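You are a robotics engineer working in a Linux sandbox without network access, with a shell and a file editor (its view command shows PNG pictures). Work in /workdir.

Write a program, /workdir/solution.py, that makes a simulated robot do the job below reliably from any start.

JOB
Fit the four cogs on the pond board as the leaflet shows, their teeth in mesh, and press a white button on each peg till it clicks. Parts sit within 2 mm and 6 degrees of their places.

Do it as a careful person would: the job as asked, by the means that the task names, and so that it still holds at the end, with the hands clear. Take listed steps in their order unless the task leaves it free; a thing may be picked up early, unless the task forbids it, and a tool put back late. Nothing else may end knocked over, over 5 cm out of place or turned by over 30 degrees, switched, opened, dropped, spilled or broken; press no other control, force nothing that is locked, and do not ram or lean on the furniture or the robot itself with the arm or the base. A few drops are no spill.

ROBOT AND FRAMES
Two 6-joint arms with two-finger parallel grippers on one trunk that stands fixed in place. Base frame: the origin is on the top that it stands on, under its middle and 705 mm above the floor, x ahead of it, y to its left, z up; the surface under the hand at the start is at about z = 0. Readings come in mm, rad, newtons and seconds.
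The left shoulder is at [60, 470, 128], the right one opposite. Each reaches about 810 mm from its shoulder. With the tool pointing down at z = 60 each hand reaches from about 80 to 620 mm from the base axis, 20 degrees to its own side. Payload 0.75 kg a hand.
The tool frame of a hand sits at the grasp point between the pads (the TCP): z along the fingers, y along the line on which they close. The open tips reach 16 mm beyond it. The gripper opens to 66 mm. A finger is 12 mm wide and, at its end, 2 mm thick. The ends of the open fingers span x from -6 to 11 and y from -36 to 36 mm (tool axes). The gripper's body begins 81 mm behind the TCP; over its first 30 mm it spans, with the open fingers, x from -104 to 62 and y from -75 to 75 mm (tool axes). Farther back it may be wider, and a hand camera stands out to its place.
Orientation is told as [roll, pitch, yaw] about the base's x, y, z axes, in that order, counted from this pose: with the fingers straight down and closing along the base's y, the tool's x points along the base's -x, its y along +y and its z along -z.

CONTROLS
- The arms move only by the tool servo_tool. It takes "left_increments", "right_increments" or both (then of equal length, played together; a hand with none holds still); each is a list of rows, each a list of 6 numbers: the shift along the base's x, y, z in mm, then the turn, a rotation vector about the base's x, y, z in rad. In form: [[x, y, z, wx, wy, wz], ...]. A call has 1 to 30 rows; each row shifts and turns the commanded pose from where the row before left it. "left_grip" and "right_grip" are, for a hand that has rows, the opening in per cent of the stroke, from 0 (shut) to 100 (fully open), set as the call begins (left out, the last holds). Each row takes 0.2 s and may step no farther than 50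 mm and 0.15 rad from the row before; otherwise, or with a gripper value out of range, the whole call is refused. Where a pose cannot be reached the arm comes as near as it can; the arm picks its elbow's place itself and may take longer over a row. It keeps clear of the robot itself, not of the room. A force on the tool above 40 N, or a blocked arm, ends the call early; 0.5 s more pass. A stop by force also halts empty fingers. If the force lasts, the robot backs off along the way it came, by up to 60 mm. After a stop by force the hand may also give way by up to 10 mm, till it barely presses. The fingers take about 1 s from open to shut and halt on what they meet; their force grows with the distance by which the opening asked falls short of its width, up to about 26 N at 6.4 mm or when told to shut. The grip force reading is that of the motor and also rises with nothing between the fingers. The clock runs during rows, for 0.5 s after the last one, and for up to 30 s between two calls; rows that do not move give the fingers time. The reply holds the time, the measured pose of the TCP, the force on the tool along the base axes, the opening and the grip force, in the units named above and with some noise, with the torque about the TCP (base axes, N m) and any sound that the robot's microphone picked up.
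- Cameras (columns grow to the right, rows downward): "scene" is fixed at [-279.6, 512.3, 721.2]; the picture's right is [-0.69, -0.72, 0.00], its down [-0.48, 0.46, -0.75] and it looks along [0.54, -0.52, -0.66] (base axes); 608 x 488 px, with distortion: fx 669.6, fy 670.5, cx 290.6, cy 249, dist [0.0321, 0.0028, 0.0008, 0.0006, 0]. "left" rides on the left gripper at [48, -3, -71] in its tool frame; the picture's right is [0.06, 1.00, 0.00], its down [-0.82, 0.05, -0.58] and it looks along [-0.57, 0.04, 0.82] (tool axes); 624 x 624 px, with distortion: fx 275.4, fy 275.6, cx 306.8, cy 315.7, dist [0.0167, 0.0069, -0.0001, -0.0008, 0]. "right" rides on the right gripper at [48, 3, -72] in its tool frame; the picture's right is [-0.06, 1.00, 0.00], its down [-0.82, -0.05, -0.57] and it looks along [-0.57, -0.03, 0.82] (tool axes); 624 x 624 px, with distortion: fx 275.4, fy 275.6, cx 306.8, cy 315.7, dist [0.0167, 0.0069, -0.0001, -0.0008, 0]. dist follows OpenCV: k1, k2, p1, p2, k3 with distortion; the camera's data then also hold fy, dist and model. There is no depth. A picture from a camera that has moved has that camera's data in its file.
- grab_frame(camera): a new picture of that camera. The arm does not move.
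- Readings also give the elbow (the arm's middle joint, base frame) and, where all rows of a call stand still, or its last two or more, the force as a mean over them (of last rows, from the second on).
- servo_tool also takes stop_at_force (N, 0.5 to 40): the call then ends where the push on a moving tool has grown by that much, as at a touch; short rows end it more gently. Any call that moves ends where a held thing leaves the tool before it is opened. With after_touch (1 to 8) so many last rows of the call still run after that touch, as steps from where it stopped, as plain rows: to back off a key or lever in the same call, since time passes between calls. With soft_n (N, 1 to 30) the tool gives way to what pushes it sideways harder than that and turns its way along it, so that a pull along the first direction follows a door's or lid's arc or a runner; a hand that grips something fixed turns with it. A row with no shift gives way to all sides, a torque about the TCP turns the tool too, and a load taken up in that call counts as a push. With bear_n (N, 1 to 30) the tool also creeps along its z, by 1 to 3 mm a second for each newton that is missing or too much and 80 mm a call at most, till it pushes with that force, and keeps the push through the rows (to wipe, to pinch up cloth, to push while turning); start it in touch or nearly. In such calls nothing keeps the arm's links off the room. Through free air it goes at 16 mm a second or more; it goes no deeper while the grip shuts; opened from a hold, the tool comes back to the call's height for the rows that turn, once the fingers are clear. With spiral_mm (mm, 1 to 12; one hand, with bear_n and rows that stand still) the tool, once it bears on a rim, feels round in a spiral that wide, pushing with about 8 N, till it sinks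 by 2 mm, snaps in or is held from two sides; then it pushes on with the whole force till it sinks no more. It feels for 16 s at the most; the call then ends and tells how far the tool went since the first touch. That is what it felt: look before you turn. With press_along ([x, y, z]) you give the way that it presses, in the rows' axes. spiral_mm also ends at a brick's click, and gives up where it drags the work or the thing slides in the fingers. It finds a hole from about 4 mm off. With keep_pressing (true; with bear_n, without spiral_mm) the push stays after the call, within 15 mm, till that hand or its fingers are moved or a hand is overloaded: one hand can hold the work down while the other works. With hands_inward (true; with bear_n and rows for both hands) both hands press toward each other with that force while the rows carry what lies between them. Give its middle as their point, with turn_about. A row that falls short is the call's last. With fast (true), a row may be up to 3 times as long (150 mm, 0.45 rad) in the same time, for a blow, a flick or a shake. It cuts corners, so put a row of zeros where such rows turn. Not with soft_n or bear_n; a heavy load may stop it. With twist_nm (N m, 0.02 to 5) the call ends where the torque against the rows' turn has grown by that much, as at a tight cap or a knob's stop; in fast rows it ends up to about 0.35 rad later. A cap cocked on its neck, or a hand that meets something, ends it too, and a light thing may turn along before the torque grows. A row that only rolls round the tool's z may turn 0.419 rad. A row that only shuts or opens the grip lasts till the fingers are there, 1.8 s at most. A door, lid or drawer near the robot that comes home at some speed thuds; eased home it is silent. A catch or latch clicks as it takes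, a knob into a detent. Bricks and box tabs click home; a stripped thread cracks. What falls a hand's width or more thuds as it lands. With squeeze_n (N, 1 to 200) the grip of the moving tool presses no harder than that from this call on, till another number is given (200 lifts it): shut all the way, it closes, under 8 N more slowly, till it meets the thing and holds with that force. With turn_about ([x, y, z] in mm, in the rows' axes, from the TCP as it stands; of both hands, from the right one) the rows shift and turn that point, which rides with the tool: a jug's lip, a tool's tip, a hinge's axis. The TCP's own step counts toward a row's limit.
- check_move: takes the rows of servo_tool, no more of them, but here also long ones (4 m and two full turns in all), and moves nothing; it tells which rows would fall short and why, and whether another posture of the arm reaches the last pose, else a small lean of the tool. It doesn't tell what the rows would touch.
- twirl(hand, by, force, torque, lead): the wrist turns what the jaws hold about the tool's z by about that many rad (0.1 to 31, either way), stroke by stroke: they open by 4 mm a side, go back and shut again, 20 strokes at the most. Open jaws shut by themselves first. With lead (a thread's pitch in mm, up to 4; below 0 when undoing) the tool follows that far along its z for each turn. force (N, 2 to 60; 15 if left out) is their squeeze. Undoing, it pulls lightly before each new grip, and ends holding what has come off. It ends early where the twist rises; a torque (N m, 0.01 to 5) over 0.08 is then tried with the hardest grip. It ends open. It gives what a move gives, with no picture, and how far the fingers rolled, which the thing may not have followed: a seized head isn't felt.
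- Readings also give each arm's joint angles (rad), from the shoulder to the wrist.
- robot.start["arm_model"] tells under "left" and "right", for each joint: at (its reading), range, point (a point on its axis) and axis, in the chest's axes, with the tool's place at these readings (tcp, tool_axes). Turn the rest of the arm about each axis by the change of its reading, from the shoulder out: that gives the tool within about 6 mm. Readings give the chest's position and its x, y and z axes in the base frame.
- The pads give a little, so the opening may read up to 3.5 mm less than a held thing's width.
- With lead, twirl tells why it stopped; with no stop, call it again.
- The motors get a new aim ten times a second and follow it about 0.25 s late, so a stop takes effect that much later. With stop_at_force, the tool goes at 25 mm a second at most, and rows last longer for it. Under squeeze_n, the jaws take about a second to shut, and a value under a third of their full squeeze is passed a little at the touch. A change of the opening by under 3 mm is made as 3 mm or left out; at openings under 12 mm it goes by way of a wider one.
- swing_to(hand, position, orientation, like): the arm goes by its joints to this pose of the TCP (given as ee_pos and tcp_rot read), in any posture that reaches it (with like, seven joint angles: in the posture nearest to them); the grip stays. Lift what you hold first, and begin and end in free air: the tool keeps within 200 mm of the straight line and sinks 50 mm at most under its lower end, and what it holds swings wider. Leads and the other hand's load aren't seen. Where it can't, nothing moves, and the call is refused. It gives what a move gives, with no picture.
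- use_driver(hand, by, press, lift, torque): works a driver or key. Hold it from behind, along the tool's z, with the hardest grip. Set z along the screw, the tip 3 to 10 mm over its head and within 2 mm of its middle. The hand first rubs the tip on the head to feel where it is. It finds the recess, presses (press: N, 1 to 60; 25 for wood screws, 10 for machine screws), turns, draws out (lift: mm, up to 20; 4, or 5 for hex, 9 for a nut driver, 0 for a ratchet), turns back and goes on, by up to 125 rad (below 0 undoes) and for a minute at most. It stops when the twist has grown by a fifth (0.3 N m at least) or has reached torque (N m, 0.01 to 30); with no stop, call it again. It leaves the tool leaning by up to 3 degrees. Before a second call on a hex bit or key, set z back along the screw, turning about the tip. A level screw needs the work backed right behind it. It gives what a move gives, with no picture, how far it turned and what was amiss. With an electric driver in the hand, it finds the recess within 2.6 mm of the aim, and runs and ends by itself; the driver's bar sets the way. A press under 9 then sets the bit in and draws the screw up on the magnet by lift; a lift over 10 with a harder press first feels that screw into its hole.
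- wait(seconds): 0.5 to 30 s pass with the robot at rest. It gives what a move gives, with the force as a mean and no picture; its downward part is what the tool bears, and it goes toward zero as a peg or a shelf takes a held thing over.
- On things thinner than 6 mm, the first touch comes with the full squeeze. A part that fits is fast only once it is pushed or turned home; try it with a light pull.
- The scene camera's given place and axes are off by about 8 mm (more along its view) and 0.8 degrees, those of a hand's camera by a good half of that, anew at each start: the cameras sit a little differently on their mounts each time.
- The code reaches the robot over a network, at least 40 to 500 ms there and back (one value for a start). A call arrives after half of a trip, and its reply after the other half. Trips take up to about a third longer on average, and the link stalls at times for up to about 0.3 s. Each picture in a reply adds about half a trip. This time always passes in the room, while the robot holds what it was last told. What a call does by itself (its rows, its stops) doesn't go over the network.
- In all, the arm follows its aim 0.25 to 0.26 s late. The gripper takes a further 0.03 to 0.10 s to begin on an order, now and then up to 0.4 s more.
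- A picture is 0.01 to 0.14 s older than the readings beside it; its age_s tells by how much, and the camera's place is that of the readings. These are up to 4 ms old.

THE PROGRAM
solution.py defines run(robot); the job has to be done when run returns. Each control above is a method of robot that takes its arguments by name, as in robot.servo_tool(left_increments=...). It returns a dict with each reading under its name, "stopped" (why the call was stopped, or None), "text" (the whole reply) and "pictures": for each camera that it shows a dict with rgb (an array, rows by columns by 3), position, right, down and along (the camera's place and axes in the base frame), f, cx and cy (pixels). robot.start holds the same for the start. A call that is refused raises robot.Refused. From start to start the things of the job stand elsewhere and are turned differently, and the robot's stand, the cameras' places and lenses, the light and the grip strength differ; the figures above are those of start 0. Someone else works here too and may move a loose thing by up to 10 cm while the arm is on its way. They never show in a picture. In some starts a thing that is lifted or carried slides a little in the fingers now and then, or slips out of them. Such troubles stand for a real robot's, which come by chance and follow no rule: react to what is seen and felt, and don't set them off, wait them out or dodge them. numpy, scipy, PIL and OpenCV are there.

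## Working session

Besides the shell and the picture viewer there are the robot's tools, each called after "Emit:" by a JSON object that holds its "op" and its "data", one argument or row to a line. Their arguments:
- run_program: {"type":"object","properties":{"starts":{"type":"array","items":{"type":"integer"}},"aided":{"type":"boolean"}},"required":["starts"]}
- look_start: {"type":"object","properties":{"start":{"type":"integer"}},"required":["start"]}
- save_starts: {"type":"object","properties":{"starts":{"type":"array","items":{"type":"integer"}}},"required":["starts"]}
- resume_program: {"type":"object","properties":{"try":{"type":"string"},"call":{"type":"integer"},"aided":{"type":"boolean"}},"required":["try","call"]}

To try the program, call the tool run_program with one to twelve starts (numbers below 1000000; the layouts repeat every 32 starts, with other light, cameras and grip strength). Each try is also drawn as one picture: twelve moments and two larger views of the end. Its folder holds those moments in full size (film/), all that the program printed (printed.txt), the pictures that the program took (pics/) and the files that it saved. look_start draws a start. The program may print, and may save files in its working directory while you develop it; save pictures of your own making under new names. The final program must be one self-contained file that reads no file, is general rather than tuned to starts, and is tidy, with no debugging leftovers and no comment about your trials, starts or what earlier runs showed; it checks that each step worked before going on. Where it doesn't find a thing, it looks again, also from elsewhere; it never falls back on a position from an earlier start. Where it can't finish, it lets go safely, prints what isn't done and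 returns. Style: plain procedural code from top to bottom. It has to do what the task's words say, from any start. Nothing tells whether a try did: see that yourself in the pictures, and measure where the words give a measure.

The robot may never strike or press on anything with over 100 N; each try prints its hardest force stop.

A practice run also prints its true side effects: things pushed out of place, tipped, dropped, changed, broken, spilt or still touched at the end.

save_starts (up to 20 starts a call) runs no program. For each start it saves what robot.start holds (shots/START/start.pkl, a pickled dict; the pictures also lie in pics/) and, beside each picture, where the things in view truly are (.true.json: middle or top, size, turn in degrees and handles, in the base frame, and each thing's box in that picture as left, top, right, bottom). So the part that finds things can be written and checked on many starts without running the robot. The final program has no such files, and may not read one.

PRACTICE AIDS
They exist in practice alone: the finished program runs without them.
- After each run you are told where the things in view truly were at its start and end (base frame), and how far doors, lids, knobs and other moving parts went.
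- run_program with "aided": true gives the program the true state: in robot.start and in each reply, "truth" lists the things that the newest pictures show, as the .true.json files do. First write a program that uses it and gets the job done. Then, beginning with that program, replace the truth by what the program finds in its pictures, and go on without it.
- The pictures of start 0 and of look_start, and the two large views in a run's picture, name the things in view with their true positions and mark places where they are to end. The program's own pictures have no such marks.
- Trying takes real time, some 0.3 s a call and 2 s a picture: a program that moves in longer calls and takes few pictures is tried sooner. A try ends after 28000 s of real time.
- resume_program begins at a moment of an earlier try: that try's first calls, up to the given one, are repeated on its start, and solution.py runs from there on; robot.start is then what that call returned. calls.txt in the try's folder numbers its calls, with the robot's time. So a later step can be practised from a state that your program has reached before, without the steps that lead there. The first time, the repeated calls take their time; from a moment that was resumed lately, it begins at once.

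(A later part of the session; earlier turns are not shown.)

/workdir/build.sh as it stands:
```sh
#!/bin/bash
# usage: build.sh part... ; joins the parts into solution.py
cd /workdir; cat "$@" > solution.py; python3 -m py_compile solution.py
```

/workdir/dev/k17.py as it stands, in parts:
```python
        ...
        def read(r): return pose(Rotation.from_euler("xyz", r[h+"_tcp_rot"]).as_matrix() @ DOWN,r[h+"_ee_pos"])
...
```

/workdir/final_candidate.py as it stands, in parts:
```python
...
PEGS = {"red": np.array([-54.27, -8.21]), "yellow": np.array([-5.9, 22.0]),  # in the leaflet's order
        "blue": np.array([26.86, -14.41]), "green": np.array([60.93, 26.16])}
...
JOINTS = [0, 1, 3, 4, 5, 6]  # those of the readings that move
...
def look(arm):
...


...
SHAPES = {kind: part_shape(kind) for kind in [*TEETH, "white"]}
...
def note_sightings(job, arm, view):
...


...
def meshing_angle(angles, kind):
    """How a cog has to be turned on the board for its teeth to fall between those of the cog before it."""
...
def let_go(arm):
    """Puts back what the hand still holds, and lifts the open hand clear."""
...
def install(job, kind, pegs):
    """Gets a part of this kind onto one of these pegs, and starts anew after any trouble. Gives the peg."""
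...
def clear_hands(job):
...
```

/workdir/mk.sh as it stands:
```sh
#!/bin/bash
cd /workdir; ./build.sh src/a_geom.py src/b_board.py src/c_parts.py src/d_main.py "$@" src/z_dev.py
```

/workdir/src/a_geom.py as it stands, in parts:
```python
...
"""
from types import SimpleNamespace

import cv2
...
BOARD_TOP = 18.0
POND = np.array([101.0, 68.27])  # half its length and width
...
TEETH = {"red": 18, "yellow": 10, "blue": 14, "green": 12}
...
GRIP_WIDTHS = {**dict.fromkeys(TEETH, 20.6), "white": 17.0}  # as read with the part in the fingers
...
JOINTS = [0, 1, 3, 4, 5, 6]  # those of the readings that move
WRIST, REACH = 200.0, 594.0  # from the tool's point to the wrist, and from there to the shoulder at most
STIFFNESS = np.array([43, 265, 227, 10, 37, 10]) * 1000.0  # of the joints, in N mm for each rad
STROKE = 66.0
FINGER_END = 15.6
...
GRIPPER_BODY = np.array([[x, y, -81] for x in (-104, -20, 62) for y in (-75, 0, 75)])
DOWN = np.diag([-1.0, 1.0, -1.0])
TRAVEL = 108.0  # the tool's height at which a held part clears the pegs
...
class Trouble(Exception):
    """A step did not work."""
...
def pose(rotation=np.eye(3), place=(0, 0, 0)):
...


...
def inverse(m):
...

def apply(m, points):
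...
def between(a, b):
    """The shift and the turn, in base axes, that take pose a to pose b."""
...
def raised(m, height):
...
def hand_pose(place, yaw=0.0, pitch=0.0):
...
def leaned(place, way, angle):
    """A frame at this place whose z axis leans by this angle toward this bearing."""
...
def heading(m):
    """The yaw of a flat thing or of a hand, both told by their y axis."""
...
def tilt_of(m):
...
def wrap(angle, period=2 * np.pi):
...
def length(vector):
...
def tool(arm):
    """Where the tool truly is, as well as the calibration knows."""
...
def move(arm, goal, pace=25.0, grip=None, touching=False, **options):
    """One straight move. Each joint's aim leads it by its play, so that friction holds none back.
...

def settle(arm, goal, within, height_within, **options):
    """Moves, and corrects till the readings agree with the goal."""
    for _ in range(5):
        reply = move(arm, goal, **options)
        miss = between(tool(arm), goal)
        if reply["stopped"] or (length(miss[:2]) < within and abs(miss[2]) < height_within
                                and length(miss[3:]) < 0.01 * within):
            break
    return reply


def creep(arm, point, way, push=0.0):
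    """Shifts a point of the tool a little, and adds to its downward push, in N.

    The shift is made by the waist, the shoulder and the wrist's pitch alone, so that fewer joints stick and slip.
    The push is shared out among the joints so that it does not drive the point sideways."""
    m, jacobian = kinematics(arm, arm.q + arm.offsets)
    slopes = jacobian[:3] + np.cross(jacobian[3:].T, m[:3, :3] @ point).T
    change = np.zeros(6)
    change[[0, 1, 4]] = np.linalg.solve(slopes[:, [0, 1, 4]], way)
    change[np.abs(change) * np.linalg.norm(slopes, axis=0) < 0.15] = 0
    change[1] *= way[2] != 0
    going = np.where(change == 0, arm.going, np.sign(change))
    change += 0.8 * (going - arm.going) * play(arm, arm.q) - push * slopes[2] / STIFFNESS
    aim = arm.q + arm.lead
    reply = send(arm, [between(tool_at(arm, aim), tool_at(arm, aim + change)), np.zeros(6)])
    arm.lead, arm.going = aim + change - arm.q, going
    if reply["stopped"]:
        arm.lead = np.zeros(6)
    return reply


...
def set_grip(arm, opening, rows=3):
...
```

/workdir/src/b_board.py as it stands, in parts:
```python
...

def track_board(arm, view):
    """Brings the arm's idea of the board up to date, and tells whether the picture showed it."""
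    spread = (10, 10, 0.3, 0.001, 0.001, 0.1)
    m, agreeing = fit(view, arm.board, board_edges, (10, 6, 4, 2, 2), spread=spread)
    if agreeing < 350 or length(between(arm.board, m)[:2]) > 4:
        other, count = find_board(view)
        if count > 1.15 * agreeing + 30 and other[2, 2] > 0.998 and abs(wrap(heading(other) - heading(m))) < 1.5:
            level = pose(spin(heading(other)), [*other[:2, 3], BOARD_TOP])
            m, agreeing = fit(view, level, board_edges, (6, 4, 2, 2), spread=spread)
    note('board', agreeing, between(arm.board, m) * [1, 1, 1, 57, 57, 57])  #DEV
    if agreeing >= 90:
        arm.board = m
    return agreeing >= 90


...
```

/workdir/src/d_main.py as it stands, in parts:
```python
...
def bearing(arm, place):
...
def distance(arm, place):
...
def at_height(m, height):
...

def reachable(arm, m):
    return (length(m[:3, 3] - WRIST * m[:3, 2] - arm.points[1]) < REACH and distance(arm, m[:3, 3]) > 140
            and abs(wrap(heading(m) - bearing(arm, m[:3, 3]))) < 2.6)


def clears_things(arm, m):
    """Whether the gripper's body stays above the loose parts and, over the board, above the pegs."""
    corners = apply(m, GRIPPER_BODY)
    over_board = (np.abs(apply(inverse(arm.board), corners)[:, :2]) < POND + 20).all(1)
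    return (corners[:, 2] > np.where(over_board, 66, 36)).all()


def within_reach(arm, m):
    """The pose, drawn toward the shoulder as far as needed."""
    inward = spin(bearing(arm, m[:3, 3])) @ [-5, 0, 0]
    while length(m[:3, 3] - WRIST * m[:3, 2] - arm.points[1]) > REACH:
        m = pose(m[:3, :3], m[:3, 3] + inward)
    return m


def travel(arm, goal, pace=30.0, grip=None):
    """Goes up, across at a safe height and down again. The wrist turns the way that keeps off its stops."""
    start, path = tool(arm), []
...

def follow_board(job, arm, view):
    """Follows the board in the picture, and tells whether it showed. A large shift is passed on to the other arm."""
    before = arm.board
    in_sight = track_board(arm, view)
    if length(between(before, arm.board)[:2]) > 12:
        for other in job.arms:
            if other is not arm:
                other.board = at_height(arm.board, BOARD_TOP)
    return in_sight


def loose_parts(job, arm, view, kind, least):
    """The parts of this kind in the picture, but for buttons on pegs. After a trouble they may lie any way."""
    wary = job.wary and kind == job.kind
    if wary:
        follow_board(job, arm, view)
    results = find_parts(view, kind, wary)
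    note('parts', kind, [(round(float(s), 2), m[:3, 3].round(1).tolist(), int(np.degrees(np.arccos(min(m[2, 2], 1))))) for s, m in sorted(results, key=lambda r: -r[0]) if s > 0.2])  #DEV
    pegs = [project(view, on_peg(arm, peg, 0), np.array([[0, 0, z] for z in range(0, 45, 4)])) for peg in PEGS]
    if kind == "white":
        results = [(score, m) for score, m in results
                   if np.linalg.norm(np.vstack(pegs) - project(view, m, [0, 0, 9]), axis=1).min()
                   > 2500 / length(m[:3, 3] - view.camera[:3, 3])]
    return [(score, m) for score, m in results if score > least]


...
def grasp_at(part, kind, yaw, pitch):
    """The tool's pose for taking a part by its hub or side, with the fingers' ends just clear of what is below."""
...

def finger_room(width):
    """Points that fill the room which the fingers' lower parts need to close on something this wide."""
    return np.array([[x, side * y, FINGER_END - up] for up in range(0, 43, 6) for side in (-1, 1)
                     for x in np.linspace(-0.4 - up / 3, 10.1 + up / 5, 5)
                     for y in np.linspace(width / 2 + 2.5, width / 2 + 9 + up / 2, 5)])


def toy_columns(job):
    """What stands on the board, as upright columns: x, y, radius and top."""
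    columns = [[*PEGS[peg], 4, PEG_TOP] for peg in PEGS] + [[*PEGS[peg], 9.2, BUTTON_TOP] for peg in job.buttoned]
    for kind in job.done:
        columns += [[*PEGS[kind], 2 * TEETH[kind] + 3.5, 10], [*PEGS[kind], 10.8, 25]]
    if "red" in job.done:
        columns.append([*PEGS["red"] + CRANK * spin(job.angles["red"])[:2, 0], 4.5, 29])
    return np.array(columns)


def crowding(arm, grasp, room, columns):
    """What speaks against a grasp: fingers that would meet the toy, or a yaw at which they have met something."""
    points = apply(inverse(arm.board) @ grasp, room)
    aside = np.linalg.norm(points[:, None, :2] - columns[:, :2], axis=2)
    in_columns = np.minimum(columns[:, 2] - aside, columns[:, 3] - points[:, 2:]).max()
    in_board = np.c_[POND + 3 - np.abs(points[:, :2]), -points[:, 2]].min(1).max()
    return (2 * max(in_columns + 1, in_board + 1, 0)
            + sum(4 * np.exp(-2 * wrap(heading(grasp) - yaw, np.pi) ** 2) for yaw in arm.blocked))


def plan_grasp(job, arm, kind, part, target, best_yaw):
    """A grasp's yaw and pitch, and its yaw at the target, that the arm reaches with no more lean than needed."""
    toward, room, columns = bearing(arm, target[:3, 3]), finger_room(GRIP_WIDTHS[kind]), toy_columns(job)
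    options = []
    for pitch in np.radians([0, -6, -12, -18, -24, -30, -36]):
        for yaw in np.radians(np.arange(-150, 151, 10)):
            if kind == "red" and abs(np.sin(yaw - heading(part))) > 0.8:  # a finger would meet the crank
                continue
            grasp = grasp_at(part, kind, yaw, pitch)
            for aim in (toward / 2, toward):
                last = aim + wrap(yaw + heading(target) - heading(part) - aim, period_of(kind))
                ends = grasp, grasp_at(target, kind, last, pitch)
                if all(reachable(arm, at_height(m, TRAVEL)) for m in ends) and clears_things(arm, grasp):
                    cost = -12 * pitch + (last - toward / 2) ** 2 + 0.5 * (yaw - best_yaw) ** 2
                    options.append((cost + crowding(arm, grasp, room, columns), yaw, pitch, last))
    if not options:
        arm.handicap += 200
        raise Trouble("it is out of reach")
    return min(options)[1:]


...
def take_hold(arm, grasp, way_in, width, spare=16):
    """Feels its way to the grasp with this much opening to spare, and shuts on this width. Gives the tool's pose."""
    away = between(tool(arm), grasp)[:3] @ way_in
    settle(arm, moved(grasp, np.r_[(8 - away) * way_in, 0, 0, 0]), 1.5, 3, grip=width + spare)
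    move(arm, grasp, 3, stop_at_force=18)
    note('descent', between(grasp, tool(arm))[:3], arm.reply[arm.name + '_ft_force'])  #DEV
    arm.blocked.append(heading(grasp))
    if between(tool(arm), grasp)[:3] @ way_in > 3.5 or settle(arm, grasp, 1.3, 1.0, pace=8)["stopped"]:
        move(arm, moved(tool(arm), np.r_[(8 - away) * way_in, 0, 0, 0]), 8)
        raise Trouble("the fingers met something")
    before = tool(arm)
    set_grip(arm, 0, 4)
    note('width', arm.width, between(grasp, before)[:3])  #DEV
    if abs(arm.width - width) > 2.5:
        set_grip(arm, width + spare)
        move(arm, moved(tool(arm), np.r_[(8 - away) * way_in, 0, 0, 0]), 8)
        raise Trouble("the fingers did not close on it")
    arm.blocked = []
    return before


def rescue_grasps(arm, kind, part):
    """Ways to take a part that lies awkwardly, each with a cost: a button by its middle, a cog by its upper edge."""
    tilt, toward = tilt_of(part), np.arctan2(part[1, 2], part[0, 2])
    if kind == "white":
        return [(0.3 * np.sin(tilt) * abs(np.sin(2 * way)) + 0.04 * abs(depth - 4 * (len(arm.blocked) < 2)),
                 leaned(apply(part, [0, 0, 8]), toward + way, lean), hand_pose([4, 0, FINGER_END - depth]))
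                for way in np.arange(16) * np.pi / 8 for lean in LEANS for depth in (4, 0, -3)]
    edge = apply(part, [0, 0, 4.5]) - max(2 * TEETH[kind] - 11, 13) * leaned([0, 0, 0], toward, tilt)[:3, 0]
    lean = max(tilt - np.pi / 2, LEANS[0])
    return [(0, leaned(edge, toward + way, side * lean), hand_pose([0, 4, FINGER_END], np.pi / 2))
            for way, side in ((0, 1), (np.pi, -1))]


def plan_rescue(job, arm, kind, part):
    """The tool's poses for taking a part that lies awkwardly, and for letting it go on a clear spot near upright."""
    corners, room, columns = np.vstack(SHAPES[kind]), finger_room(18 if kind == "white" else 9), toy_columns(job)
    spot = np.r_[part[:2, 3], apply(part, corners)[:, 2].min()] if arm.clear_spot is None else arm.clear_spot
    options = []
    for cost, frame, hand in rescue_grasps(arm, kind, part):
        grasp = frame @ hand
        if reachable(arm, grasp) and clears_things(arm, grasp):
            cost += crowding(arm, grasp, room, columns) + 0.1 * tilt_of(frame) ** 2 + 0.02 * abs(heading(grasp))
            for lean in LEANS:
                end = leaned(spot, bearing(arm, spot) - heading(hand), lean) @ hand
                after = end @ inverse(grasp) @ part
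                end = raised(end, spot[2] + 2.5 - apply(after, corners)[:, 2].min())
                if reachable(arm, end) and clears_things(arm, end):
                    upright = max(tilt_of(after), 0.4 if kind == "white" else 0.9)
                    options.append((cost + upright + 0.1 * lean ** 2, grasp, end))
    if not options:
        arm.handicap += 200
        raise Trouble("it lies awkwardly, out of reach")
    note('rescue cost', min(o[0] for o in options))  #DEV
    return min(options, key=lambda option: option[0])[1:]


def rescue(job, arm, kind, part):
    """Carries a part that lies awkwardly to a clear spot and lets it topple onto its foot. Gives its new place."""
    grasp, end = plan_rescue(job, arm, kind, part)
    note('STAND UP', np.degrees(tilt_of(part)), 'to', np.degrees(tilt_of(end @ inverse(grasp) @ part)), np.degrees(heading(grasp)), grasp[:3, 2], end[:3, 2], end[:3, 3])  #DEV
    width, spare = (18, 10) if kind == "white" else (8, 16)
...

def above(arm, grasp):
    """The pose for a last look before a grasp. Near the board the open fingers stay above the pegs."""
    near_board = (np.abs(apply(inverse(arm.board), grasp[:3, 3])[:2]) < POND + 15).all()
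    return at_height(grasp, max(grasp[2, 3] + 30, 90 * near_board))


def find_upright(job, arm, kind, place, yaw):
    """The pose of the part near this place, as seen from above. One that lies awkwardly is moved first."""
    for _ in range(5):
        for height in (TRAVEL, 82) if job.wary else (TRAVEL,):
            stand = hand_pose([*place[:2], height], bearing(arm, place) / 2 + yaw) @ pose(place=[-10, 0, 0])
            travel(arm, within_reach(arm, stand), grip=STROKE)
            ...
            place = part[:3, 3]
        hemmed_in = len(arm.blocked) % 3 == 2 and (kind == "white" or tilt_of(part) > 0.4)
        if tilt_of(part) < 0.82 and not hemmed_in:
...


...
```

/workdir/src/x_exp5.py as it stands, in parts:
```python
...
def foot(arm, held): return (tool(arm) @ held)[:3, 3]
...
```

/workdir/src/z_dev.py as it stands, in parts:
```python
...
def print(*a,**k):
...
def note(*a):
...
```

```bash
cd /workdir && cat > dev/jl.py <<'E'
import pickle,numpy as np,sys
np.set_printoptions(linewidth=200,suppress=True,precision=3)
log,kp=pickle.load(open(sys.argv[1]+'/log.pkl','rb'))
for i in range(int(sys.argv[2]),int(sys.argv[3])):
    n,kw,r=log[i]
    if n!='servo_tool': print(i,n); continue
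    k=[k for k in kw if 'incr' in k][0]; a=k.split('_')[0]
    print(i,a[0],len(kw[k]),np.sum(kw[k],0)[:3].round(1),'->',r[a+'_ee_pos'],r[a+'_joint angles'],r[a+'_ft_force'],(r['stopped'] or '')[:30])
E
python3 dev/jl.py runs/022_start326 386 397; grep -B14 "not in sight" runs/022_start328/notes.txt | grep -v "parts [rg]"| cut -c1-170; python3 - <<'E'
import pickle,glob,numpy as np
for run in sorted(glob.glob('runs/02[012]*')):
    log,kp=pickle.load(open(run+'/log.pkl','rb'))
    q=np.array([[r[a+'_joint angles'] for a in('left','right')] for n,kw,r in log if 'left_joint angles' in r]).reshape(-1,7)
    print(run[5:],'q5 min %.2f'%q[:,5].min(),'max %.2f'%q[:,5].max(),'|q4| %.2f'%np.abs(q[:,4]).max(),'|q6| %.2f'%np.abs(q[:,6]).max(),'q3 %.2f %.2f'%(q[:,3].min(),q[:,3].max()),end=' | ' if int(run[-1])%2==0 else '\n')
m=log[0][2]['arm_model']['left']; print(m['range']); print(np.array(m['point']).round(1).tolist())
E
```

```text
386 l 2 [ 3.1 -3.5 42. ] -> [339.8, 189.5, 110.2] [0.75, 0.185, 0.0, 1.735, 0.077, 1.22, 0.295] [0.9, -0.6, -5.7] 
387 l 9 [-41.6  37.9  -9.9] -> [299.7, 226.0, 107.1] [0.859, -0.267, 0.0, 2.405, -0.265, 0.431, 0.429] [5.4, -5.5, -0.6] 
388 l 3 [  1.3   2.  -52.9] -> [299.3, 227.4, 63.2] [0.869, -0.159, 0.0, 2.482, -0.518, 0.271, 0.705] [-1.4, 0.5, 3.9] 
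389 l 2 [11.1 -5.8 -0.4] -> [306.5, 223.9, 59.2] [0.852, -0.124, 0.0, 2.463, -0.501, 0.246, 0.668] [-5.3, 4.5, 1.5] 
390 l 18 [ 23.  -13.4 -40.1] -> [335.8, 206.1, 28.9] [0.827, 0.061, 0.0, 2.4, -1.066, 0.141, 1.234] [-6.3, 4.1, 10.9] 
391 l 3 [-10.8   7.4 -12.8] -> [335.1, 205.7, 28.3] [0.826, 0.061, 0.0, 2.4, -1.049, 0.133, 1.182] [7.7, -8.7, 15.0] 
392 l 3 [-4.8  5.6 -8.2] -> [334.7, 206.1, 28.4] [0.829, 0.061, 0.0, 2.402, -1.073, 0.138, 1.234] [11.5, -8.8, 22.2] 
393 l 3 [-5.1  3.5 -8. ] -> [333.8, 206.1, 28.3] [0.829, 0.059, 0.0, 2.403, -1.068, 0.136, 1.222] [13.4, -11.4, 27.9] 
394 l 3 [-3.4  5.2 -8.1] -> [334.3, 206.5, 28.4] [0.829, 0.059, 0.0, 2.409, -1.148, 0.134, 1.311] [13.3, -14.5, 34.0] 
395 l 3 [-4.5  4.  -8.2] -> [334.2, 206.1, 28.9] [0.831, 0.058, 0.0, 2.407, -1.138, 0.134, 1.3] [0.4, -0.4, -0.6] stopped in row 2 (left hand): 
396 l 8 [-25.7  15.4  41.3] -> [308.2, 219.8, 64.2] [0.862, -0.129, 0.0, 2.457, -0.565, 0.243, 0.731] [4.3, -5.5, -3.0] 
[253] ===== blue right blue 0 [ 335.95 -178.92    9.  ]
[257] board 90 [ 6.5   5.1   1.31 -0.1  -0.35 -0.41]
[257] parts blue [(0.81, [335.6, -182.6, 9.0], 2)]
[259] board 27 [ 1.61  0.08  0.27 -0.02 -0.   -0.39]
[259] parts blue [(0.76, [336.1, -182.7, 9.2], 0)]
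[259] plan [ 10.   -18.    39.15]
[263] board 0 [0. 0. 0. 0. 0. 0.]
[263] parts blue [(0.62, [336.8, -183.6, 7.9], 0)]
[265] descent [ 0.16 -0.5   0.26] [0.6, 0.5, 2.9]
[267] width 20.8 [ 1.21 -0.1  -0.07]
[267] at grasp [0] [ 9.51  0.35 27.46]
[269] held 0.58 [10.09  0.01 27.79] [ 0.58  0.01  0.32 -0.5   0.93  0.01]
[273] board 31 [ 1.74 -4.26  0.04 -0.    0.01  0.99]
[276] board 337 [-9.4  -3.52 -1.91  0.09 -0.01  0.69]
The blue part: the board was not in sight.
--
[499] ===== white right red 0 [ 253.86 -209.77    4.97]
[504] board 92 [15.92 11.82 -0.01 -0.03 -0.    0.29]
[504] parts white [(0.94, [254.2, -213.2, 5.8], 0)]
[506] board 110 [ 1.4   0.56  0.05 -0.02  0.02 -0.18]
[506] parts white [(0.94, [254.5, -213.3, 7.1], 0)]
[506] plan [ 0.   0.  28.4]
[510] board 0 [0. 0. 0. 0. 0. 0.]
[510] parts white [(0.89, [255.3, -213.2, 7.9], 0)]
[514] descent [-0.92 -0.85  1.57] [0.4, 1.6, 3.4]
[516] width 16.9 [0.86 0.62 0.43]
[516] at grasp [0] [ 3.81 -0.71 19.43]
[518] held 0.98 [ 3.5  -0.08 19.62] [-0.31 -0.08  0.19 -0.   -0.   -0.  ]
[522] board 58 [-0.85 -0.91  0.23  0.01  0.01  0.67]
[526] board 327 [-10.41   0.02   0.35   0.05  -0.04   0.82]
The white part: the board was not in sight.
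020_start300 q5 min 0.75 max 1.86 |q4| 0.27 |q6| 1.99 q3 0.58 2.68 | 020_start301 q5 min 0.83 max 1.85 |q4| 0.27 |q6| 1.98 q3 0.58 2.51
020_start302 q5 min 0.83 max 1.83 |q4| 0.16 |q6| 1.44 q3 0.63 2.54 | 020_start303 q5 min 0.82 max 1.97 |q4| 0.18 |q6| 1.53 q3 0.61 2.50
020_start304 q5 min 0.58 max 1.93 |q4| 0.28 |q6| 1.92 q3 0.56 2.65 | 020_start305 q5 min 0.82 max 1.84 |q4| 0.17 |q6| 2.01 q3 0.59 2.53
020_start306 q5 min 0.80 max 1.83 |q4| 0.16 |q6| 1.54 q3 0.59 2.58 | 020_start307 q5 min 0.74 max 2.03 |q4| 0.16 |q6| 1.46 q3 0.51 2.54
020_start308 q5 min 0.80 max 1.84 |q4| 0.22 |q6| 2.17 q3 0.59 2.58 | 020_start309 q5 min 0.79 max 1.75 |q4| 0.17 |q6| 1.48 q3 0.62 2.47
020_start310 q5 min 0.75 max 1.84 |q4| 0.15 |q6| 1.39 q3 0.59 2.59 | 020_start311 q5 min 0.76 max 1.84 |q4| 0.21 |q6| 2.19 q3 0.58 2.58
021_start312 q5 min 0.62 max 1.96 |q4| 0.45 |q6| 1.78 q3 0.43 2.68 | 021_start313 q5 min 0.80 max 1.84 |q4| 0.22 |q6| 2.16 q3 0.59 2.54
021_start314 q5 min 0.81 max 1.82 |q4| 0.16 |q6| 2.05 q3 0.61 2.56 | 021_start315 q5 min 0.80 max 1.86 |q4| 0.17 |q6| 1.46 q3 0.57 2.54
021_start316 q5 min 0.82 max 1.84 |q4| 0.28 |q6| 1.88 q3 0.57 2.59 | 021_start317 q5 min 0.80 max 1.84 |q4| 0.27 |q6| 1.37 q3 0.59 2.64
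021_start318 q5 min 0.83 max 1.86 |q4| 0.32 |q6| 1.51 q3 0.60 2.50 | 021_start319 q5 min 0.79 max 1.83 |q4| 0.16 |q6| 1.43 q3 0.61 2.64
021_start320 q5 min 0.80 max 1.91 |q4| 0.16 |q6| 1.43 q3 0.59 2.58 | 021_start321 q5 min 0.83 max 1.84 |q4| 0.16 |q6| 2.02 q3 0.58 2.55
021_start322 q5 min 0.74 max 1.85 |q4| 0.24 |q6| 1.98 q3 0.53 2.68 | 021_start323 q5 min 0.78 max 1.84 |q4| 0.15 |q6| 1.39 q3 0.60 2.51
022_start324 q5 min -0.10 max 1.85 |q4| 0.84 |q6| 2.17 q3 0.59 2.61 | 022_start325 q5 min 0.86 max 1.88 |q4| 0.36 |q6| 1.68 q3 0.56 2.25
022_start326 q5 min -0.09 max 2.13 |q4| 1.35 |q6| 2.29 q3 0.59 2.60 | 022_start327 q5 min -1.66 max 1.83 |q4| 3.08 |q6| 3.00 q3 0.55 2.58
022_start328 q5 min 0.68 max 1.87 |q4| 0.41 |q6| 1.79 q3 0.56 2.57 | 022_start329 q5 min 0.51 max 1.85 |q4| 0.67 |q6| 1.81 q3 0.55 2.37
[[-3.05433, 3.05433], [-1.81514, 1.22173], [0.0, 0.0], [0.03491, 3.10669], [-3.05433, 3.05433], [-1.8326, 2.19911], [-3.05433, 3.05433]]
[[60.0, 470.0, -48.0], [60.0, 470.0, 0.0], [60.0, 470.0, 0.0], [115.5, 404.7, 293.6], [241.9, 255.8, 336.9], [305.1, 181.4, 358.6], [304.3, 182.3, 253.8]]
```

```bash
cd /workdir && python3 - <<'E'
def edit(p,pairs):
    s=open(p).read()
    for a,b,*n in pairs:
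        assert s.count(a)==(n[0] if n else 1),(p,a,s.count(a))
        s=s.replace(a,b)
    open(p,'w').write(s)
def swap(p,a,b,new):
    s=open(p).read(); i=s.index(a); j=s.index(b,i); open(p,'w').write(s[:i]+new+s[j:])
edit('src/a_geom.py',[
('''WRIST, REACH = 200.0, 594.0  # from the tool's point to the wrist, and from there to the shoulder at most
''','''WRIST, REACH = 200.0, 594.0  # from the tool's point to the wrist, and from there to the shoulder at most
LINK = 303.0  # the length of the upper arm, and of the forearm
''')])
swap('src/a_geom.py','def settle','def creep','''def settle(arm, goal, within, height_within, **options):
    """Moves, and corrects till the readings agree with the goal. Tells whether the way was free."""
    for _ in range(5):
        reply = move(arm, goal, **options)
        miss = between(tool(arm), goal)
        note('settle', length(reply[arm.name + "_ft_force"]))  #DEV
        if reply["stopped"] or length(reply[arm.name + "_ft_force"]) > 22:
            return False
        if length(miss[:2]) < within and abs(miss[2]) < height_within and length(miss[3:]) < 0.01 * within:
            break
    return True


''')
edit('src/b_board.py',[
('''def track_board(arm, view):
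    """Brings the arm's idea of the board up to date, and tells whether the picture showed it."""''',
'''def track_board(arm, view, least):
    """Brings the arm's idea of the board up to date if this many edge points agree, and tells whether they do."""'''),
("agreeing >= 90","agreeing >= least",2)])
P='src/d_main.py'
swap(P,'def reachable','def within_reach','''def reachable(arm, m):
    """Whether the arm takes this pose with its elbow and its wrist clearly bent, and its joints off their stops."""
    wrist = m[:3, 3] - WRIST * m[:3, 2]
    span = length(wrist - arm.points[1])
    if span > REACH or distance(arm, m[:3, 3]) < 140 or abs(wrap(heading(m) - bearing(arm, m[:3, 3]))) > 2.6:
        return False
    dip = np.arccos(span / (2 * LINK)) - np.arcsin((wrist[2] - arm.points[1, 2]) / span)
    along_forearm, _, over_forearm = m[:3, 2] @ leaned(wrist, bearing(arm, wrist), dip)[:3, :3]
    return along_forearm > -0.5 and over_forearm < -0.35


def over_board(arm, points, margin):
    return (np.abs(apply(inverse(arm.board), points)[..., :2]) < POND + margin).all(-1)


def clears_things(arm, m):
    """Whether the gripper's body stays above the loose parts and, over the board, above the pegs."""
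    corners = apply(m, GRIPPER_BODY)
    return (corners[:, 2] > np.where(over_board(arm, corners, 20), 66, 36)).all()


''')
swap(P,'def finger_room','def toy_columns','''def finger_room(width):
    """Points that fill the room which the fingers' lower parts need to close on something this wide."""
    up, across, out, side = np.meshgrid(np.arange(0, 43, 6), np.linspace(0, 1, 5), np.linspace(0, 1, 5), (-1, 1))
    x = (1 - across) * (-0.4 - up / 3) + across * (10.1 + up / 5)
    y = side * (width / 2 + 2.5 + out * (6.5 + up / 2))
    return np.stack([x, y, FINGER_END - up], -1).reshape(-1, 3)


''')
swap(P,'def rescue_grasps','def above(','''def rescue_grasps(arm, kind, part):
    """Ways to take a part that lies awkwardly: each a cost, a frame on the part, the tool's pose in it and a width.

    A button is taken by its middle, a cog by its upper edge or, if it is small enough, right across."""
    tilt, toward, ways = tilt_of(part), np.arctan2(part[1, 2], part[0, 2]), np.arange(16) * np.pi / 8
    if kind == "white":
        return [(0.3 * np.sin(tilt) * abs(np.sin(2 * way)) + 0.04 * abs(depth - 4 * (len(arm.blocked) < 2)),
                 leaned(apply(part, [0, 0, 8]), toward + way, lean), hand_pose([4, 0, FINGER_END - depth]), 18)
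                for way in ways for lean in LEANS for depth in (4, 0, -3)]
    middle, across = apply(part, [0, 0, 4.5]), 4 * TEETH[kind] + 3
    edge = middle - max(2 * TEETH[kind] - 11, 13) * leaned(middle, toward, tilt)[:3, 0]
    lean = max(tilt - np.pi / 2, LEANS[0])
    grasps = [(0, leaned(edge, toward + way, side * lean), hand_pose([0, 4, FINGER_END], np.pi / 2), 8)
              for way, side in ((0, 1), (np.pi, -1))]
    return grasps + [(0.3, leaned(middle, toward + way, lean), hand_pose([4, 0, FINGER_END - 5]), across)
                     for way in ways for lean in LEANS if across < 55 and np.sin(tilt) * abs(np.sin(way)) < 0.2]


def plan_rescue(job, arm, kind, part):
    """A width and the tool's poses for taking a part that lies awkwardly, and for letting it go nearer upright."""
    corners = np.vstack(SHAPES[kind])
    spot = np.r_[part[:2, 3], apply(part, corners)[:, 2].min()] if arm.clear_spot is None else arm.clear_spot
    options = []
    for cost, frame, hand, width in rescue_grasps(arm, kind, part):
        grasp = frame @ hand
        if not (reachable(arm, grasp) and clears_things(arm, grasp)):
            continue
        cost += crowding(job, arm, grasp, width) + 0.1 * tilt_of(frame) ** 2 + 0.02 * abs(heading(grasp))
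        for yaw, lean in product((0, -1.2, 1.2), LEANS):
            end = leaned(spot, bearing(arm, spot) + yaw - heading(hand), lean) @ hand
            after = end @ inverse(grasp) @ part
            end = raised(end, spot[2] + 2.5 - apply(after, corners)[:, 2].min())
            if clears_things(arm, end) and reachable(arm, end):
                upright = max(tilt_of(after), 0.4 if kind == "white" else 0.9)
                options.append((cost + upright + 0.1 * lean ** 2 + 0.02 * abs(yaw), width, grasp, end))
    if not options:
        arm.handicap += 200
        raise Trouble("it lies awkwardly, out of reach")
    note('rescue cost', min(o[0] for o in options))  #DEV
    return min(options, key=lambda option: option[0])[1:]


def rescue(job, arm, kind, part):
    """Carries a part that lies awkwardly to a clear spot and lets it topple toward its foot. Gives its new place."""
    width, grasp, end = plan_rescue(job, arm, kind, part)
    note('STAND UP', width, np.degrees(tilt_of(part)), 'to', np.degrees(tilt_of(end @ inverse(grasp) @ part)), np.degrees(heading(grasp)), grasp[:3, 2], end[:3, 2], end[:3, 3])  #DEV
    spare = 10 if kind == "white" else 16
    travel(arm, grasp @ pose(place=[0, 0, -55]), grip=width + spare)
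    arm.taken_at = take_hold(arm, grasp, grasp[:3, 2], width, spare)
    move(arm, raised(grasp, 25), 8)
    for m in (grasp, end):
        travel(arm, within_reach(arm, at_height(m, TRAVEL + 3 * TEETH.get(kind, 0))))
    travel(arm, raised(end, 15))
    move(arm, end, 5, touching=True)
    set_grip(arm, 40 if kind == "white" else STROKE)
    arm.taken_at = None
    move(arm, raised(end @ pose(place=[0, 0, -25]), 15), 12)
    return (end @ inverse(grasp) @ part)[:3, 3]


''')
edit(P,[
('''def follow_board(job, arm, view):''','''def follow_board(job, arm, view, least=90):'''),
('''track_board(arm, view)''','''track_board(arm, view, least)'''),
('''    if wary:
        follow_board(job, arm, view)
''','''    if wary:
        follow_board(job, arm, view, 300)
'''),
('''def crowding(arm, grasp, room, columns):''','''def crowding(job, arm, grasp, width):'''),
('''    points = apply(inverse(arm.board) @ grasp, room)
''','''    points, columns = apply(inverse(arm.board) @ grasp, finger_room(width)), toy_columns(job)
'''),
('''    toward, room, columns = bearing(arm, target[:3, 3]), finger_room(GRIP_WIDTHS[kind]), toy_columns(job)
    options = []
''','''    toward, options = bearing(arm, target[:3, 3]), []
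'''),
('''                ends = grasp, grasp_at(target, kind, last, pitch)
                if all(reachable(arm, at_height(m, TRAVEL)) for m in ends) and clears_things(arm, grasp):
''','''                poses = grasp, at_height(grasp, TRAVEL), at_height(grasp_at(target, kind, last, pitch), TRAVEL)
                if all(reachable(arm, m) for m in poses) and clears_things(arm, grasp):
'''),
('''crowding(arm, grasp, room, columns), yaw''','''crowding(job, arm, grasp, GRIP_WIDTHS[kind]), yaw'''),
('''    near_board = (np.abs(apply(inverse(arm.board), grasp[:3, 3])[:2]) < POND + 15).all()
    return at_height(grasp, max(grasp[2, 3] + 30, 90 * near_board))
''','''    return at_height(grasp, max(grasp[2, 3] + 30, 90 * over_board(arm, grasp[:3, 3], 15)))
'''),
('''        hemmed_in = len''','''        floats = tilt_of(part) < 0.2 and place[2] > BOARD_TOP * over_board(arm, place, 3) + 11
        if kind != "white" and floats and len(arm.blocked) % 2:
            part = part @ pose(DOWN, [0, 0, 9])  # from above, a cog that stands on its hub has the same outline
        hemmed_in = len'''),
('''settle(arm, grasp, 1.3, 1.0, pace=8)["stopped"]:''','''not settle(arm, grasp, 1.3, 1.0, pace=8):'''),
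('''    if abs(arm.width - width) > 2.5:''','''    if abs(arm.width - width) > max(2.5, width / 9):'''),
])
edit('src/a_geom.py',[("from types import SimpleNamespace\n","from itertools import product\nfrom types import SimpleNamespace\n")])
E
./mk.sh; grep -n "settle(" src/d_main.py; cat dev/k37.py; grep -n "grab_frame" runs/022_start325/calls.txt | grep -n scene; head -3 runs/022_start325/calls.txt | cut -c1-200;  grep -n scene runs/022_start329/calls.txt runs/019_start214/calls.txt | cut -c1-150; grep DROP runs/019_start214/notes.txt
```

```text
263:    settle(arm, moved(grasp, np.r_[(8 - away) * way_in, 0, 0, 0]), 1.5, 3, grip=width + spare)
267:    if between(tool(arm), grasp)[:3] @ way_in > 3.5 or not settle(arm, grasp, 1.3, 1.0, pace=8):
473:    settle(arm, raised(seat, PEG_TOP + 3) @ inverse(held), 0.9, 2)
import sys,pickle,time; sys.path[:0]=['.']
import numpy as np
import solution as S
from types import SimpleNamespace as N
def case(run,call,kind,done,butt):
    log,kp=pickle.load(open(f'runs/{run}/log.pkl','rb'))
    k=[k for k in kp if k[1]=='view' and k[0]<=call][-1]
    arm=N(**k[3]); arm.blocked=[]
    view=S.hand_view(arm,log[k[0]][2]['pictures'][arm.name])
    job=N(arms=[arm],done=done,buttoned=butt,angles={'red':0,'yellow':.6,'blue':.14},wary=True,kind=kind)
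    for sc,m in S.loose_parts(job,arm,view,kind,.45):
        print(run,k[0],kind,round(sc,2),m[:3,3],round(np.degrees(S.tilt_of(m))))
        if S.tilt_of(m)<.82:
            t=time.time(); p=S.levelled(m,kind); y,pi,l=S.plan_grasp(job,arm,kind,p,S.on_peg(arm,'green',0),0)
            print('  grasp',np.degrees([y,pi]),'crowd',S.crowding(arm,S.grasp_at(p,kind,y,pi),S.finger_room(S.GRIP_WIDTHS[kind]),S.toy_columns(job)),round(time.time()-t,1))
        try:
            t=time.time(); g,e=S.plan_rescue(job,arm,kind,m)
            print('  rescue head',round(np.degrees(S.heading(g))),g[:3,2],'mid',S.apply(S.inverse(g)@m,[0,0,8]),'after',round(np.degrees(S.tilt_of(e@S.inverse(g)@m))),round(time.time()-t,1))
        except S.Trouble as x: print('  ',x)
A=list(S.PEGS)
case('018_start208',243,'green',A[:3],[])
case('018_start211',646,'white',A,['red','yellow'])
case('018_start211',516,'white',A,['red','yellow'])
case('018_start212',556,'white',A,['red','yellow','green'])
case('018_start212',581,'white',A,['red','yellow','green'])
case('018_start213',527,'white',A,['red','yellow'])
case('018_start213',222,'blue',A[:2],[])
case('018_start213',138,'yellow',A[:1],[])
1 2.3 s servo_tool
2 3.6 s servo_tool
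3 6.2 s servo_tool
[92] DROP yellow 0.3 [([268.0, -149.0, 18.0], 180)]
```

```bash
cd /workdir && awk '{print $4}' runs/022_start325/calls.txt | sort | uniq -c; python3 - <<'E'
import pickle
for run,i0 in (('022_start325',216),('022_start329',248),('019_start214',92),('022_start326',317),('022_start327',331)):
    log,kp=pickle.load(open(f'runs/{run}/log.pkl','rb'))
    L=open(f'runs/{run}/calls.txt').read().strip().split('\n')
    print(run,len(log),len(L),log[i0][0],log[i0-1][0],log[i0-1][2]['t'],[l for l in L if abs(float(l.split()[1])-log[i0-1][2]['t'])<2.5])
E
```

```text
     85 grab_frame
    252 servo_tool
022_start325 338 337 grab_frame servo_tool 369.6 ['215 369.6 s servo_tool', '216 369.9 s grab_frame', '217 371.5 s servo_tool']
022_start329 386 385 grab_frame servo_tool 458.8 ['247 458.8 s servo_tool', '248 459.2 s grab_frame', '249 460.9 s servo_tool']
019_start214 335 334 grab_frame servo_tool 151.4 ['90 149.0 s servo_tool', '91 151.4 s servo_tool', '92 151.7 s grab_frame', '93 153.3 s servo_tool']
022_start326 868 867 grab_frame servo_tool 420.0 ['315 417.8 s servo_tool', '316 420.0 s servo_tool', '317 420.1 s grab_frame', '318 421.3 s servo_tool']
022_start327 799 798 grab_frame servo_tool 528.2 ['330 528.2 s servo_tool', '331 528.5 s grab_frame', '332 530.1 s servo_tool']
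```

```bash
cd /workdir && cat > res.sh <<'E'
#!/bin/bash
# usage: res.sh run call arm kind "done list" "buttoned list"
cd /workdir
python3 - "$@" <<'P'
import sys,pickle,base64,zlib
run,call,name,kind,done,butt=sys.argv[1:7]; call=int(call)
log,kp=pickle.load(open(f'runs/{run}/log.pkl','rb'))
arms=[[k for k in kp if k[1]=='view' and k[0]<=call and k[2]==n][-1][3] for n in('left','right')]
open('src/x_resume.py','w').write(f'''

import pickle,base64
def run(robot):
    arms=[SimpleNamespace(**a) for a in pickle.loads(base64.b64decode({base64.b64encode(pickle.dumps(arms))!r}))]
    for a in arms:
        a.robot,a.handicap,a.blocked=robot,0,[]
        a.lead=np.zeros(6); a.q=np.array(robot.start[a.name+'_joint angles'])[JOINTS]; a.width=robot.start[a.name+'_gripper_width']
    job=SimpleNamespace(arms=arms,arm=[a for a in arms if a.name=={name!r}][0],sightings=[],done={done.split()!r},buttoned={butt.split()!r},trued=[],angles={{}},kind={kind!r},peg=None,troubles=0,reached_peg=False,dropped=True,wary=True)
    for k in job.done: job.angles[k]=meshing_angle(job.angles,k)
    let_go(job.arm); note_sightings(job,job.arm,look(job.arm))
    try: print(install(job,{kind!r},[{kind!r}] if {kind!r}!='white' else [p for p in PEGS if p not in job.buttoned]))
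    except Trouble as t: print('FAILED',t)
    clear_hands(job)
''')
P
./mk.sh src/x_resume.py
E
chmod +x res.sh; ./res.sh 022_start325 216 left green "red yellow blue" ""
```

```text
(no output)
```

Emit:
{"op": "resume_program", "data": {
  "try": "022_start325",
  "call": 216,
  "aided": true
}}

```text
start 325: the program ran to its end; ended at 538 s after 88 calls; force stops 0; side effects: none; picture: runs/023_start325/film.png
truly, at the start (base frame, mm): cog board middle [237.0, 53.0, 26.0], turned -5.0 degrees; red cog middle [325.0, 334.0, 20.0], turned 78.0 degrees; yellow cog middle [242.0, -109.0, 18.0], turned 23.0 degrees; blue cog middle [332.0, -149.0, 18.0], turned 67.0 degrees; green cog middle [330.0, 218.0, 18.0], turned 40.0 degrees; peg button middle [238.0, 326.0, 15.0], turned -92.0 degrees; peg button middle [240.0, 266.0, 15.0], turned -92.0 degrees; peg button middle [244.0, 206.0, 15.0], turned -92.0 degrees; peg button middle [251.0, -182.0, 15.0], turned -87.0 degrees; wooden play tray middle [285.0, -139.0, 7.0], turned -87.0 degrees; leaflet middle [559.0, -4.0, 133.0], turned -87.0 degrees; wooden play tray middle [287.0, 295.0, 7.0], turned -92.0 degrees; teal fish ball middle [478.0, 384.0, 52.0], turned -90.0 degrees; green and orange spiky ball middle [579.0, 369.0, 59.0], turned 11.0 degrees; green stacking ring middle [365.0, -315.0, 9.0], turned -90.0 degrees; yellow stacking ring middle [500.0, -325.0, 61.0], turned -90.0 degrees
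truly, at the end (base frame, mm): cog board middle [237.0, 53.0, 26.0], turned -5.0 degrees; red cog middle [182.0, 50.0, 33.0], turned -6.0 degrees; yellow cog middle [233.0, 76.0, 31.0], turned 68.0 degrees; blue cog middle [262.0, 36.0, 31.0], turned 54.0 degrees; green cog middle [300.0, 73.0, 31.0], turned 169.0 degrees; peg button middle [238.0, 327.0, 15.0], turned -92.0 degrees; peg button middle [240.0, 267.0, 15.0], turned -92.0 degrees; peg button middle [244.0, 206.0, 15.0], turned -92.0 degrees; peg button middle [251.0, -182.0, 15.0], turned -87.0 degrees; blue stacking ring middle [285.0, -370.0, 9.0], turned -90.0 degrees; red cube block middle [330.0, -440.0, 16.0], turned -90.0 degrees; wooden play tray middle [287.0, 295.0, 7.0], turned -92.0 degrees; blue cylinder block middle [308.0, -493.0, 19.0], turned -73.0 degrees; green stacking ring middle [365.0, -315.0, 9.0], turned -90.0 degrees; yellow triangle block middle [335.0, -543.0, 19.0], turned -56.0 degrees; shape sorter lid middle [463.0, -515.0, 89.0], turned to -0.0 degrees (shut 0.0, open 115.0)
truly, parts that move: left birch drawer slides from 0 (shut) to 304 (open) mm: 0 at the start, 0 to 0 on the way, 0 at the end; top grey drawer slides from 0 (shut) to 296 (open) mm: 0 at the start, 0 to 0 on the way, 0 at the end; shape sorter lid turns from 0 (shut) to 115 (open) degrees: -0 at the start, -0 to -0 on the way, -0 at the end
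green
```

```bash
cd /workdir && cat > dev/rs.sh <<'E'
#!/bin/bash
grep -v "\] board\|\] settle\|\] held\|\] lag\|\] gap\|\] near\|\] press\|TEXT\|parts .* \[\]$" $(ls -d /workdir/runs/* | tail -1)/notes.txt | grep -v "parts \(${1:-xx}\)" | cut -c1-170
E
chmod +x dev/rs.sh; dev/rs.sh "red\|yellow\|blue\|white"
```

```text
[6] parts green [(0.77, [318.2, 139.7, 25.4], 169)]
[6] ===== green left green 0 [318.24 139.72  25.37]
[9] parts green [(0.76, [318.0, 138.4, 15.2], 9)]
[11] parts green [(0.74, [317.8, 139.7, 25.3], 170)]
[11] rescue cost 2.24
[11] STAND UP 51 170.69 to 105.69 82.42 [ 0.07  0.5  -0.87] [-0.43  0.38 -0.82] [339.35 218.98  41.21]
[17] descent [-1.16  0.6  -0.65] [6.0, -10.9, -2.7]
[20] width 53.7 [-0.76  0.79 -0.43]
[33] parts green [(0.78, [287.3, 247.5, 30.7], 139)]
[36] parts green [(0.75, [287.5, 246.7, 29.4], 139)]
[36] rescue cost 1.05
[36] STAND UP 8 139.84 to 50.0 83.64 [-0.76  0.08 -0.64] [-0.43 -0.48 -0.77] [342.07 230.02  52.72]
[41] descent [0.43 0.02 0.5 ] [10.4, -5.0, -2.9]
[45] width 9.6 [0.64 0.52 0.52]
[58] parts green [(0.73, [328.9, 226.5, 4.5], 3)]
[60] parts green [(0.76, [328.4, 226.4, 4.9], 0)]
[60] plan [ 10.     0.   -29.56]
[64] parts green [(0.71, [328.0, 226.1, 4.6], 0)]
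[66] descent [-1.52  2.05 -0.7 ] [1.6, -0.9, 6.9]
[68] width 20.7 [-0.39  0.19 -0.23]
[68] at grasp [0] [ 2.67 -0.28 27.27]
[74] seat blue 0.65 [ 0.11 -0.32  1.85] [-0.02 -0.96] -95.32
[76] seat blue 0.63 [ 0.08 -0.33  1.84] [-0.11 -0.99] -95.29
[81] cog gap [-0.12  0.11  1.  ]
[85] seat green 0.7 [ 0.14 -0.24  1.43] [ 0.35 -0.19] 23.94
green
```

```bash
cd /workdir && ./res.sh 019_start214 92 right yellow "red" ""
```

```text
(no output)
```

Emit:
{"op": "resume_program", "data": {
  "try": "019_start214",
  "call": 92
}}

```text
start 214: the program ran to its end; ended at 917 s after 408 calls; force stops 0; side effects: none; picture: runs/024_start214/film.png
truly, at the start (base frame, mm): cog board middle [324.0, 40.0, 26.0], turned 7.0 degrees; red cog middle [308.0, 382.0, 20.0], turned 86.0 degrees; yellow cog middle [251.0, -143.0, 18.0], turned 20.0 degrees; blue cog middle [339.0, -187.0, 18.0], turned 64.0 degrees; green cog middle [329.0, 268.0, 18.0], turned 48.0 degrees; peg button middle [223.0, 363.0, 15.0], turned -84.0 degrees; peg button middle [233.0, 304.0, 15.0], turned -84.0 degrees; peg button middle [245.0, 245.0, 15.0], turned -84.0 degrees; peg button middle [257.0, -217.0, 15.0], turned -90.0 degrees; teal fish ball middle [478.0, 384.0, 52.0], turned -90.0 degrees; wooden play tray middle [293.0, -175.0, 7.0], turned -90.0 degrees; wooden play tray middle [276.0, 338.0, 7.0], turned -84.0 degrees; green and orange spiky ball middle [579.0, 369.0, 59.0], turned 11.0 degrees; leaflet middle [589.0, -14.0, 133.0], turned -99.0 degrees; clear scalloped dish middle [531.0, 408.0, 15.0], turned -90.0 degrees; green stacking ring middle [365.0, -315.0, 9.0], turned -90.0 degrees
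truly, at the end (base frame, mm): cog board middle [324.0, 40.0, 26.0], turned 7.0 degrees; red cog middle [271.0, 25.0, 33.0], turned 6.0 degrees; yellow cog middle [315.0, 61.0, 31.0], turned -23.0 degrees; blue cog middle [339.0, -187.0, 18.0], turned 64.0 degrees; green cog middle [329.0, 268.0, 18.0], turned 48.0 degrees; peg button middle [223.0, 363.0, 15.0], turned -84.0 degrees; peg button middle [233.0, 304.0, 15.0], turned -84.0 degrees; peg button middle [245.0, 245.0, 15.0], turned -84.0 degrees; peg button middle [257.0, -217.0, 15.0], turned -90.0 degrees; blue stacking ring middle [285.0, -370.0, 9.0], turned -90.0 degrees; wooden play tray middle [276.0, 338.0, 7.0], turned -84.0 degrees; red cube block middle [330.0, -440.0, 16.0], turned -90.0 degrees; green stacking ring middle [365.0, -315.0, 9.0], turned -90.0 degrees; blue cylinder block middle [308.0, -493.0, 19.0], turned -73.0 degrees; yellow triangle block middle [335.0, -543.0, 19.0], turned -56.0 degrees; teal fish ball middle [478.0, 384.0, 52.0], turned -90.0 degrees
truly, parts that move: left birch drawer slides from 0 (shut) to 304 (open) mm: 0 at the start, 0 to 0 on the way, 0 at the end; shape sorter lid turns from 0 (shut) to 115 (open) degrees: -0 at the start, -0 to -0 on the way, -0 at the end
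The yellow part: it lies tipped over.
The yellow part: it lies tipped over.
The yellow part: it lies tipped over.
The yellow part: it lies tipped over.
The yellow part: it lies tipped over.
The yellow part: it lies tipped over.
The yellow part: it lies tipped over.
The yellow part: it lies tipped over.
The yellow part: it lies tipped over.
yellow
```

```bash
cd /workdir && dev/rs.sh "red\|green\|blue\|white" | head -50; ./res.sh 022_start329 248 left green "red yellow blue" ""
```

```text
[6] parts yellow [(0.78, [270.5, -157.1, 29.9], 178)]
[6] ===== yellow right yellow 0 [ 270.5  -157.14   29.85]
[9] parts yellow [(0.79, [270.0, -156.6, 20.8], 1)]
[11] parts yellow [(0.73, [270.5, -156.7, 20.5], 1)]
[11] plan [ 0.   -6.   60.57]
[15] parts yellow [(0.76, [270.2, -156.6, 30.6], 178)]
The yellow part: it lies tipped over.
[18] parts yellow [(0.77, [270.7, -156.3, 18.4], 2)]
[18] ===== yellow right yellow 0 [ 270.66 -156.32   18.42]
[21] parts yellow [(0.78, [270.2, -156.7, 20.6], 1)]
[23] parts yellow [(0.75, [270.4, -156.7, 20.7], 0)]
[23] plan [  0.   -12.    24.48]
[27] parts yellow [(0.79, [270.3, -156.5, 30.6], 179)]
The yellow part: it lies tipped over.
[30] parts yellow [(0.76, [270.3, -156.4, 19.3], 2)]
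[30] ===== yellow right yellow 0 [ 270.33 -156.36   19.29]
[33] parts yellow [(0.81, [270.8, -156.6, 20.9], 1)]
[35] parts yellow [(0.83, [270.8, -156.3, 20.8], 1)]
[35] plan [ 70.   -12.    22.46]
[39] parts yellow [(0.85, [270.9, -156.6, 30.2], 179)]
The yellow part: it lies tipped over.
[42] parts yellow [(0.84, [270.8, -156.5, 19.4], 2)]
[42] ===== yellow right yellow 0 [ 270.79 -156.54   19.44]
[46] parts yellow [(0.74, [270.0, -155.9, 21.1], 1)]
[48] parts yellow [(0.77, [270.2, -156.2, 30.6], 177)]
[48] rescue cost 2.21
[48] STAND UP 43 177.86 to 102.86 -8.73 [ 0.64 -0.1  -0.77] [-0.56  0.12 -0.82] [ 259.2  -182.23   40.4 ]
[53] descent [ 0.14 -1.6  -0.91] [-0.8, -0.5, 3.5]
[55] width 45.3 [-0.09  1.08  0.05]
[67] parts yellow [(0.79, [216.8, -172.5, 21.8], 0)]
[70] parts yellow [(0.73, [217.2, -172.7, 22.0], 1)]
[70] plan [-60.   -12.    29.37]
[74] parts yellow [(0.75, [217.6, -172.3, 30.8], 179)]
The yellow part: it lies tipped over.
[77] parts yellow [(0.81, [217.1, -172.8, 20.3], 4), (0.41, [343.4, -601.3, 2.4], 6)]
[77] ===== yellow right yellow 0 [ 217.14 -172.85   20.27]
[80] parts yellow [(0.75, [217.5, -173.5, 21.0], 0)]
[82] parts yellow [(0.73, [217.9, -173.5, 30.0], 178)]
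[82] rescue cost 2.22
[82] STAND UP 43 178.85 to 103.94 2.05 [ 0.64  0.02 -0.77] [-0.56  0.12 -0.82] [ 259.2  -182.23   40.11]
[87] descent [ 0.2  -1.62 -2.33] [-1.6, 2.1, 4.1]
[89] width 45.8 [-0.55  0.53 -0.57]
[101] parts yellow [(0.78, [224.5, -172.3, 21.1], 1)]
[104] parts yellow [(0.75, [225.3, -172.6, 30.2], 178)]
[104] rescue cost 2.23
[104] STAND UP 43 178.92 to 103.92 -3.75 [ 0.64 -0.04 -0.77] [-0.56  0.12 -0.82] [ 259.2  -182.23   40.52]
[109] descent [ 0.27 -4.22 -0.28] [-0.8, -0.2, 3.2]
[112] width 45.1 [-0.31  0.48  0.46]
[124] parts yellow [(0.78, [215.1, -175.2, 22.1], 0)]
[127] parts yellow [(0.75, [215.5, -175.1, 30.5], 178)]
```

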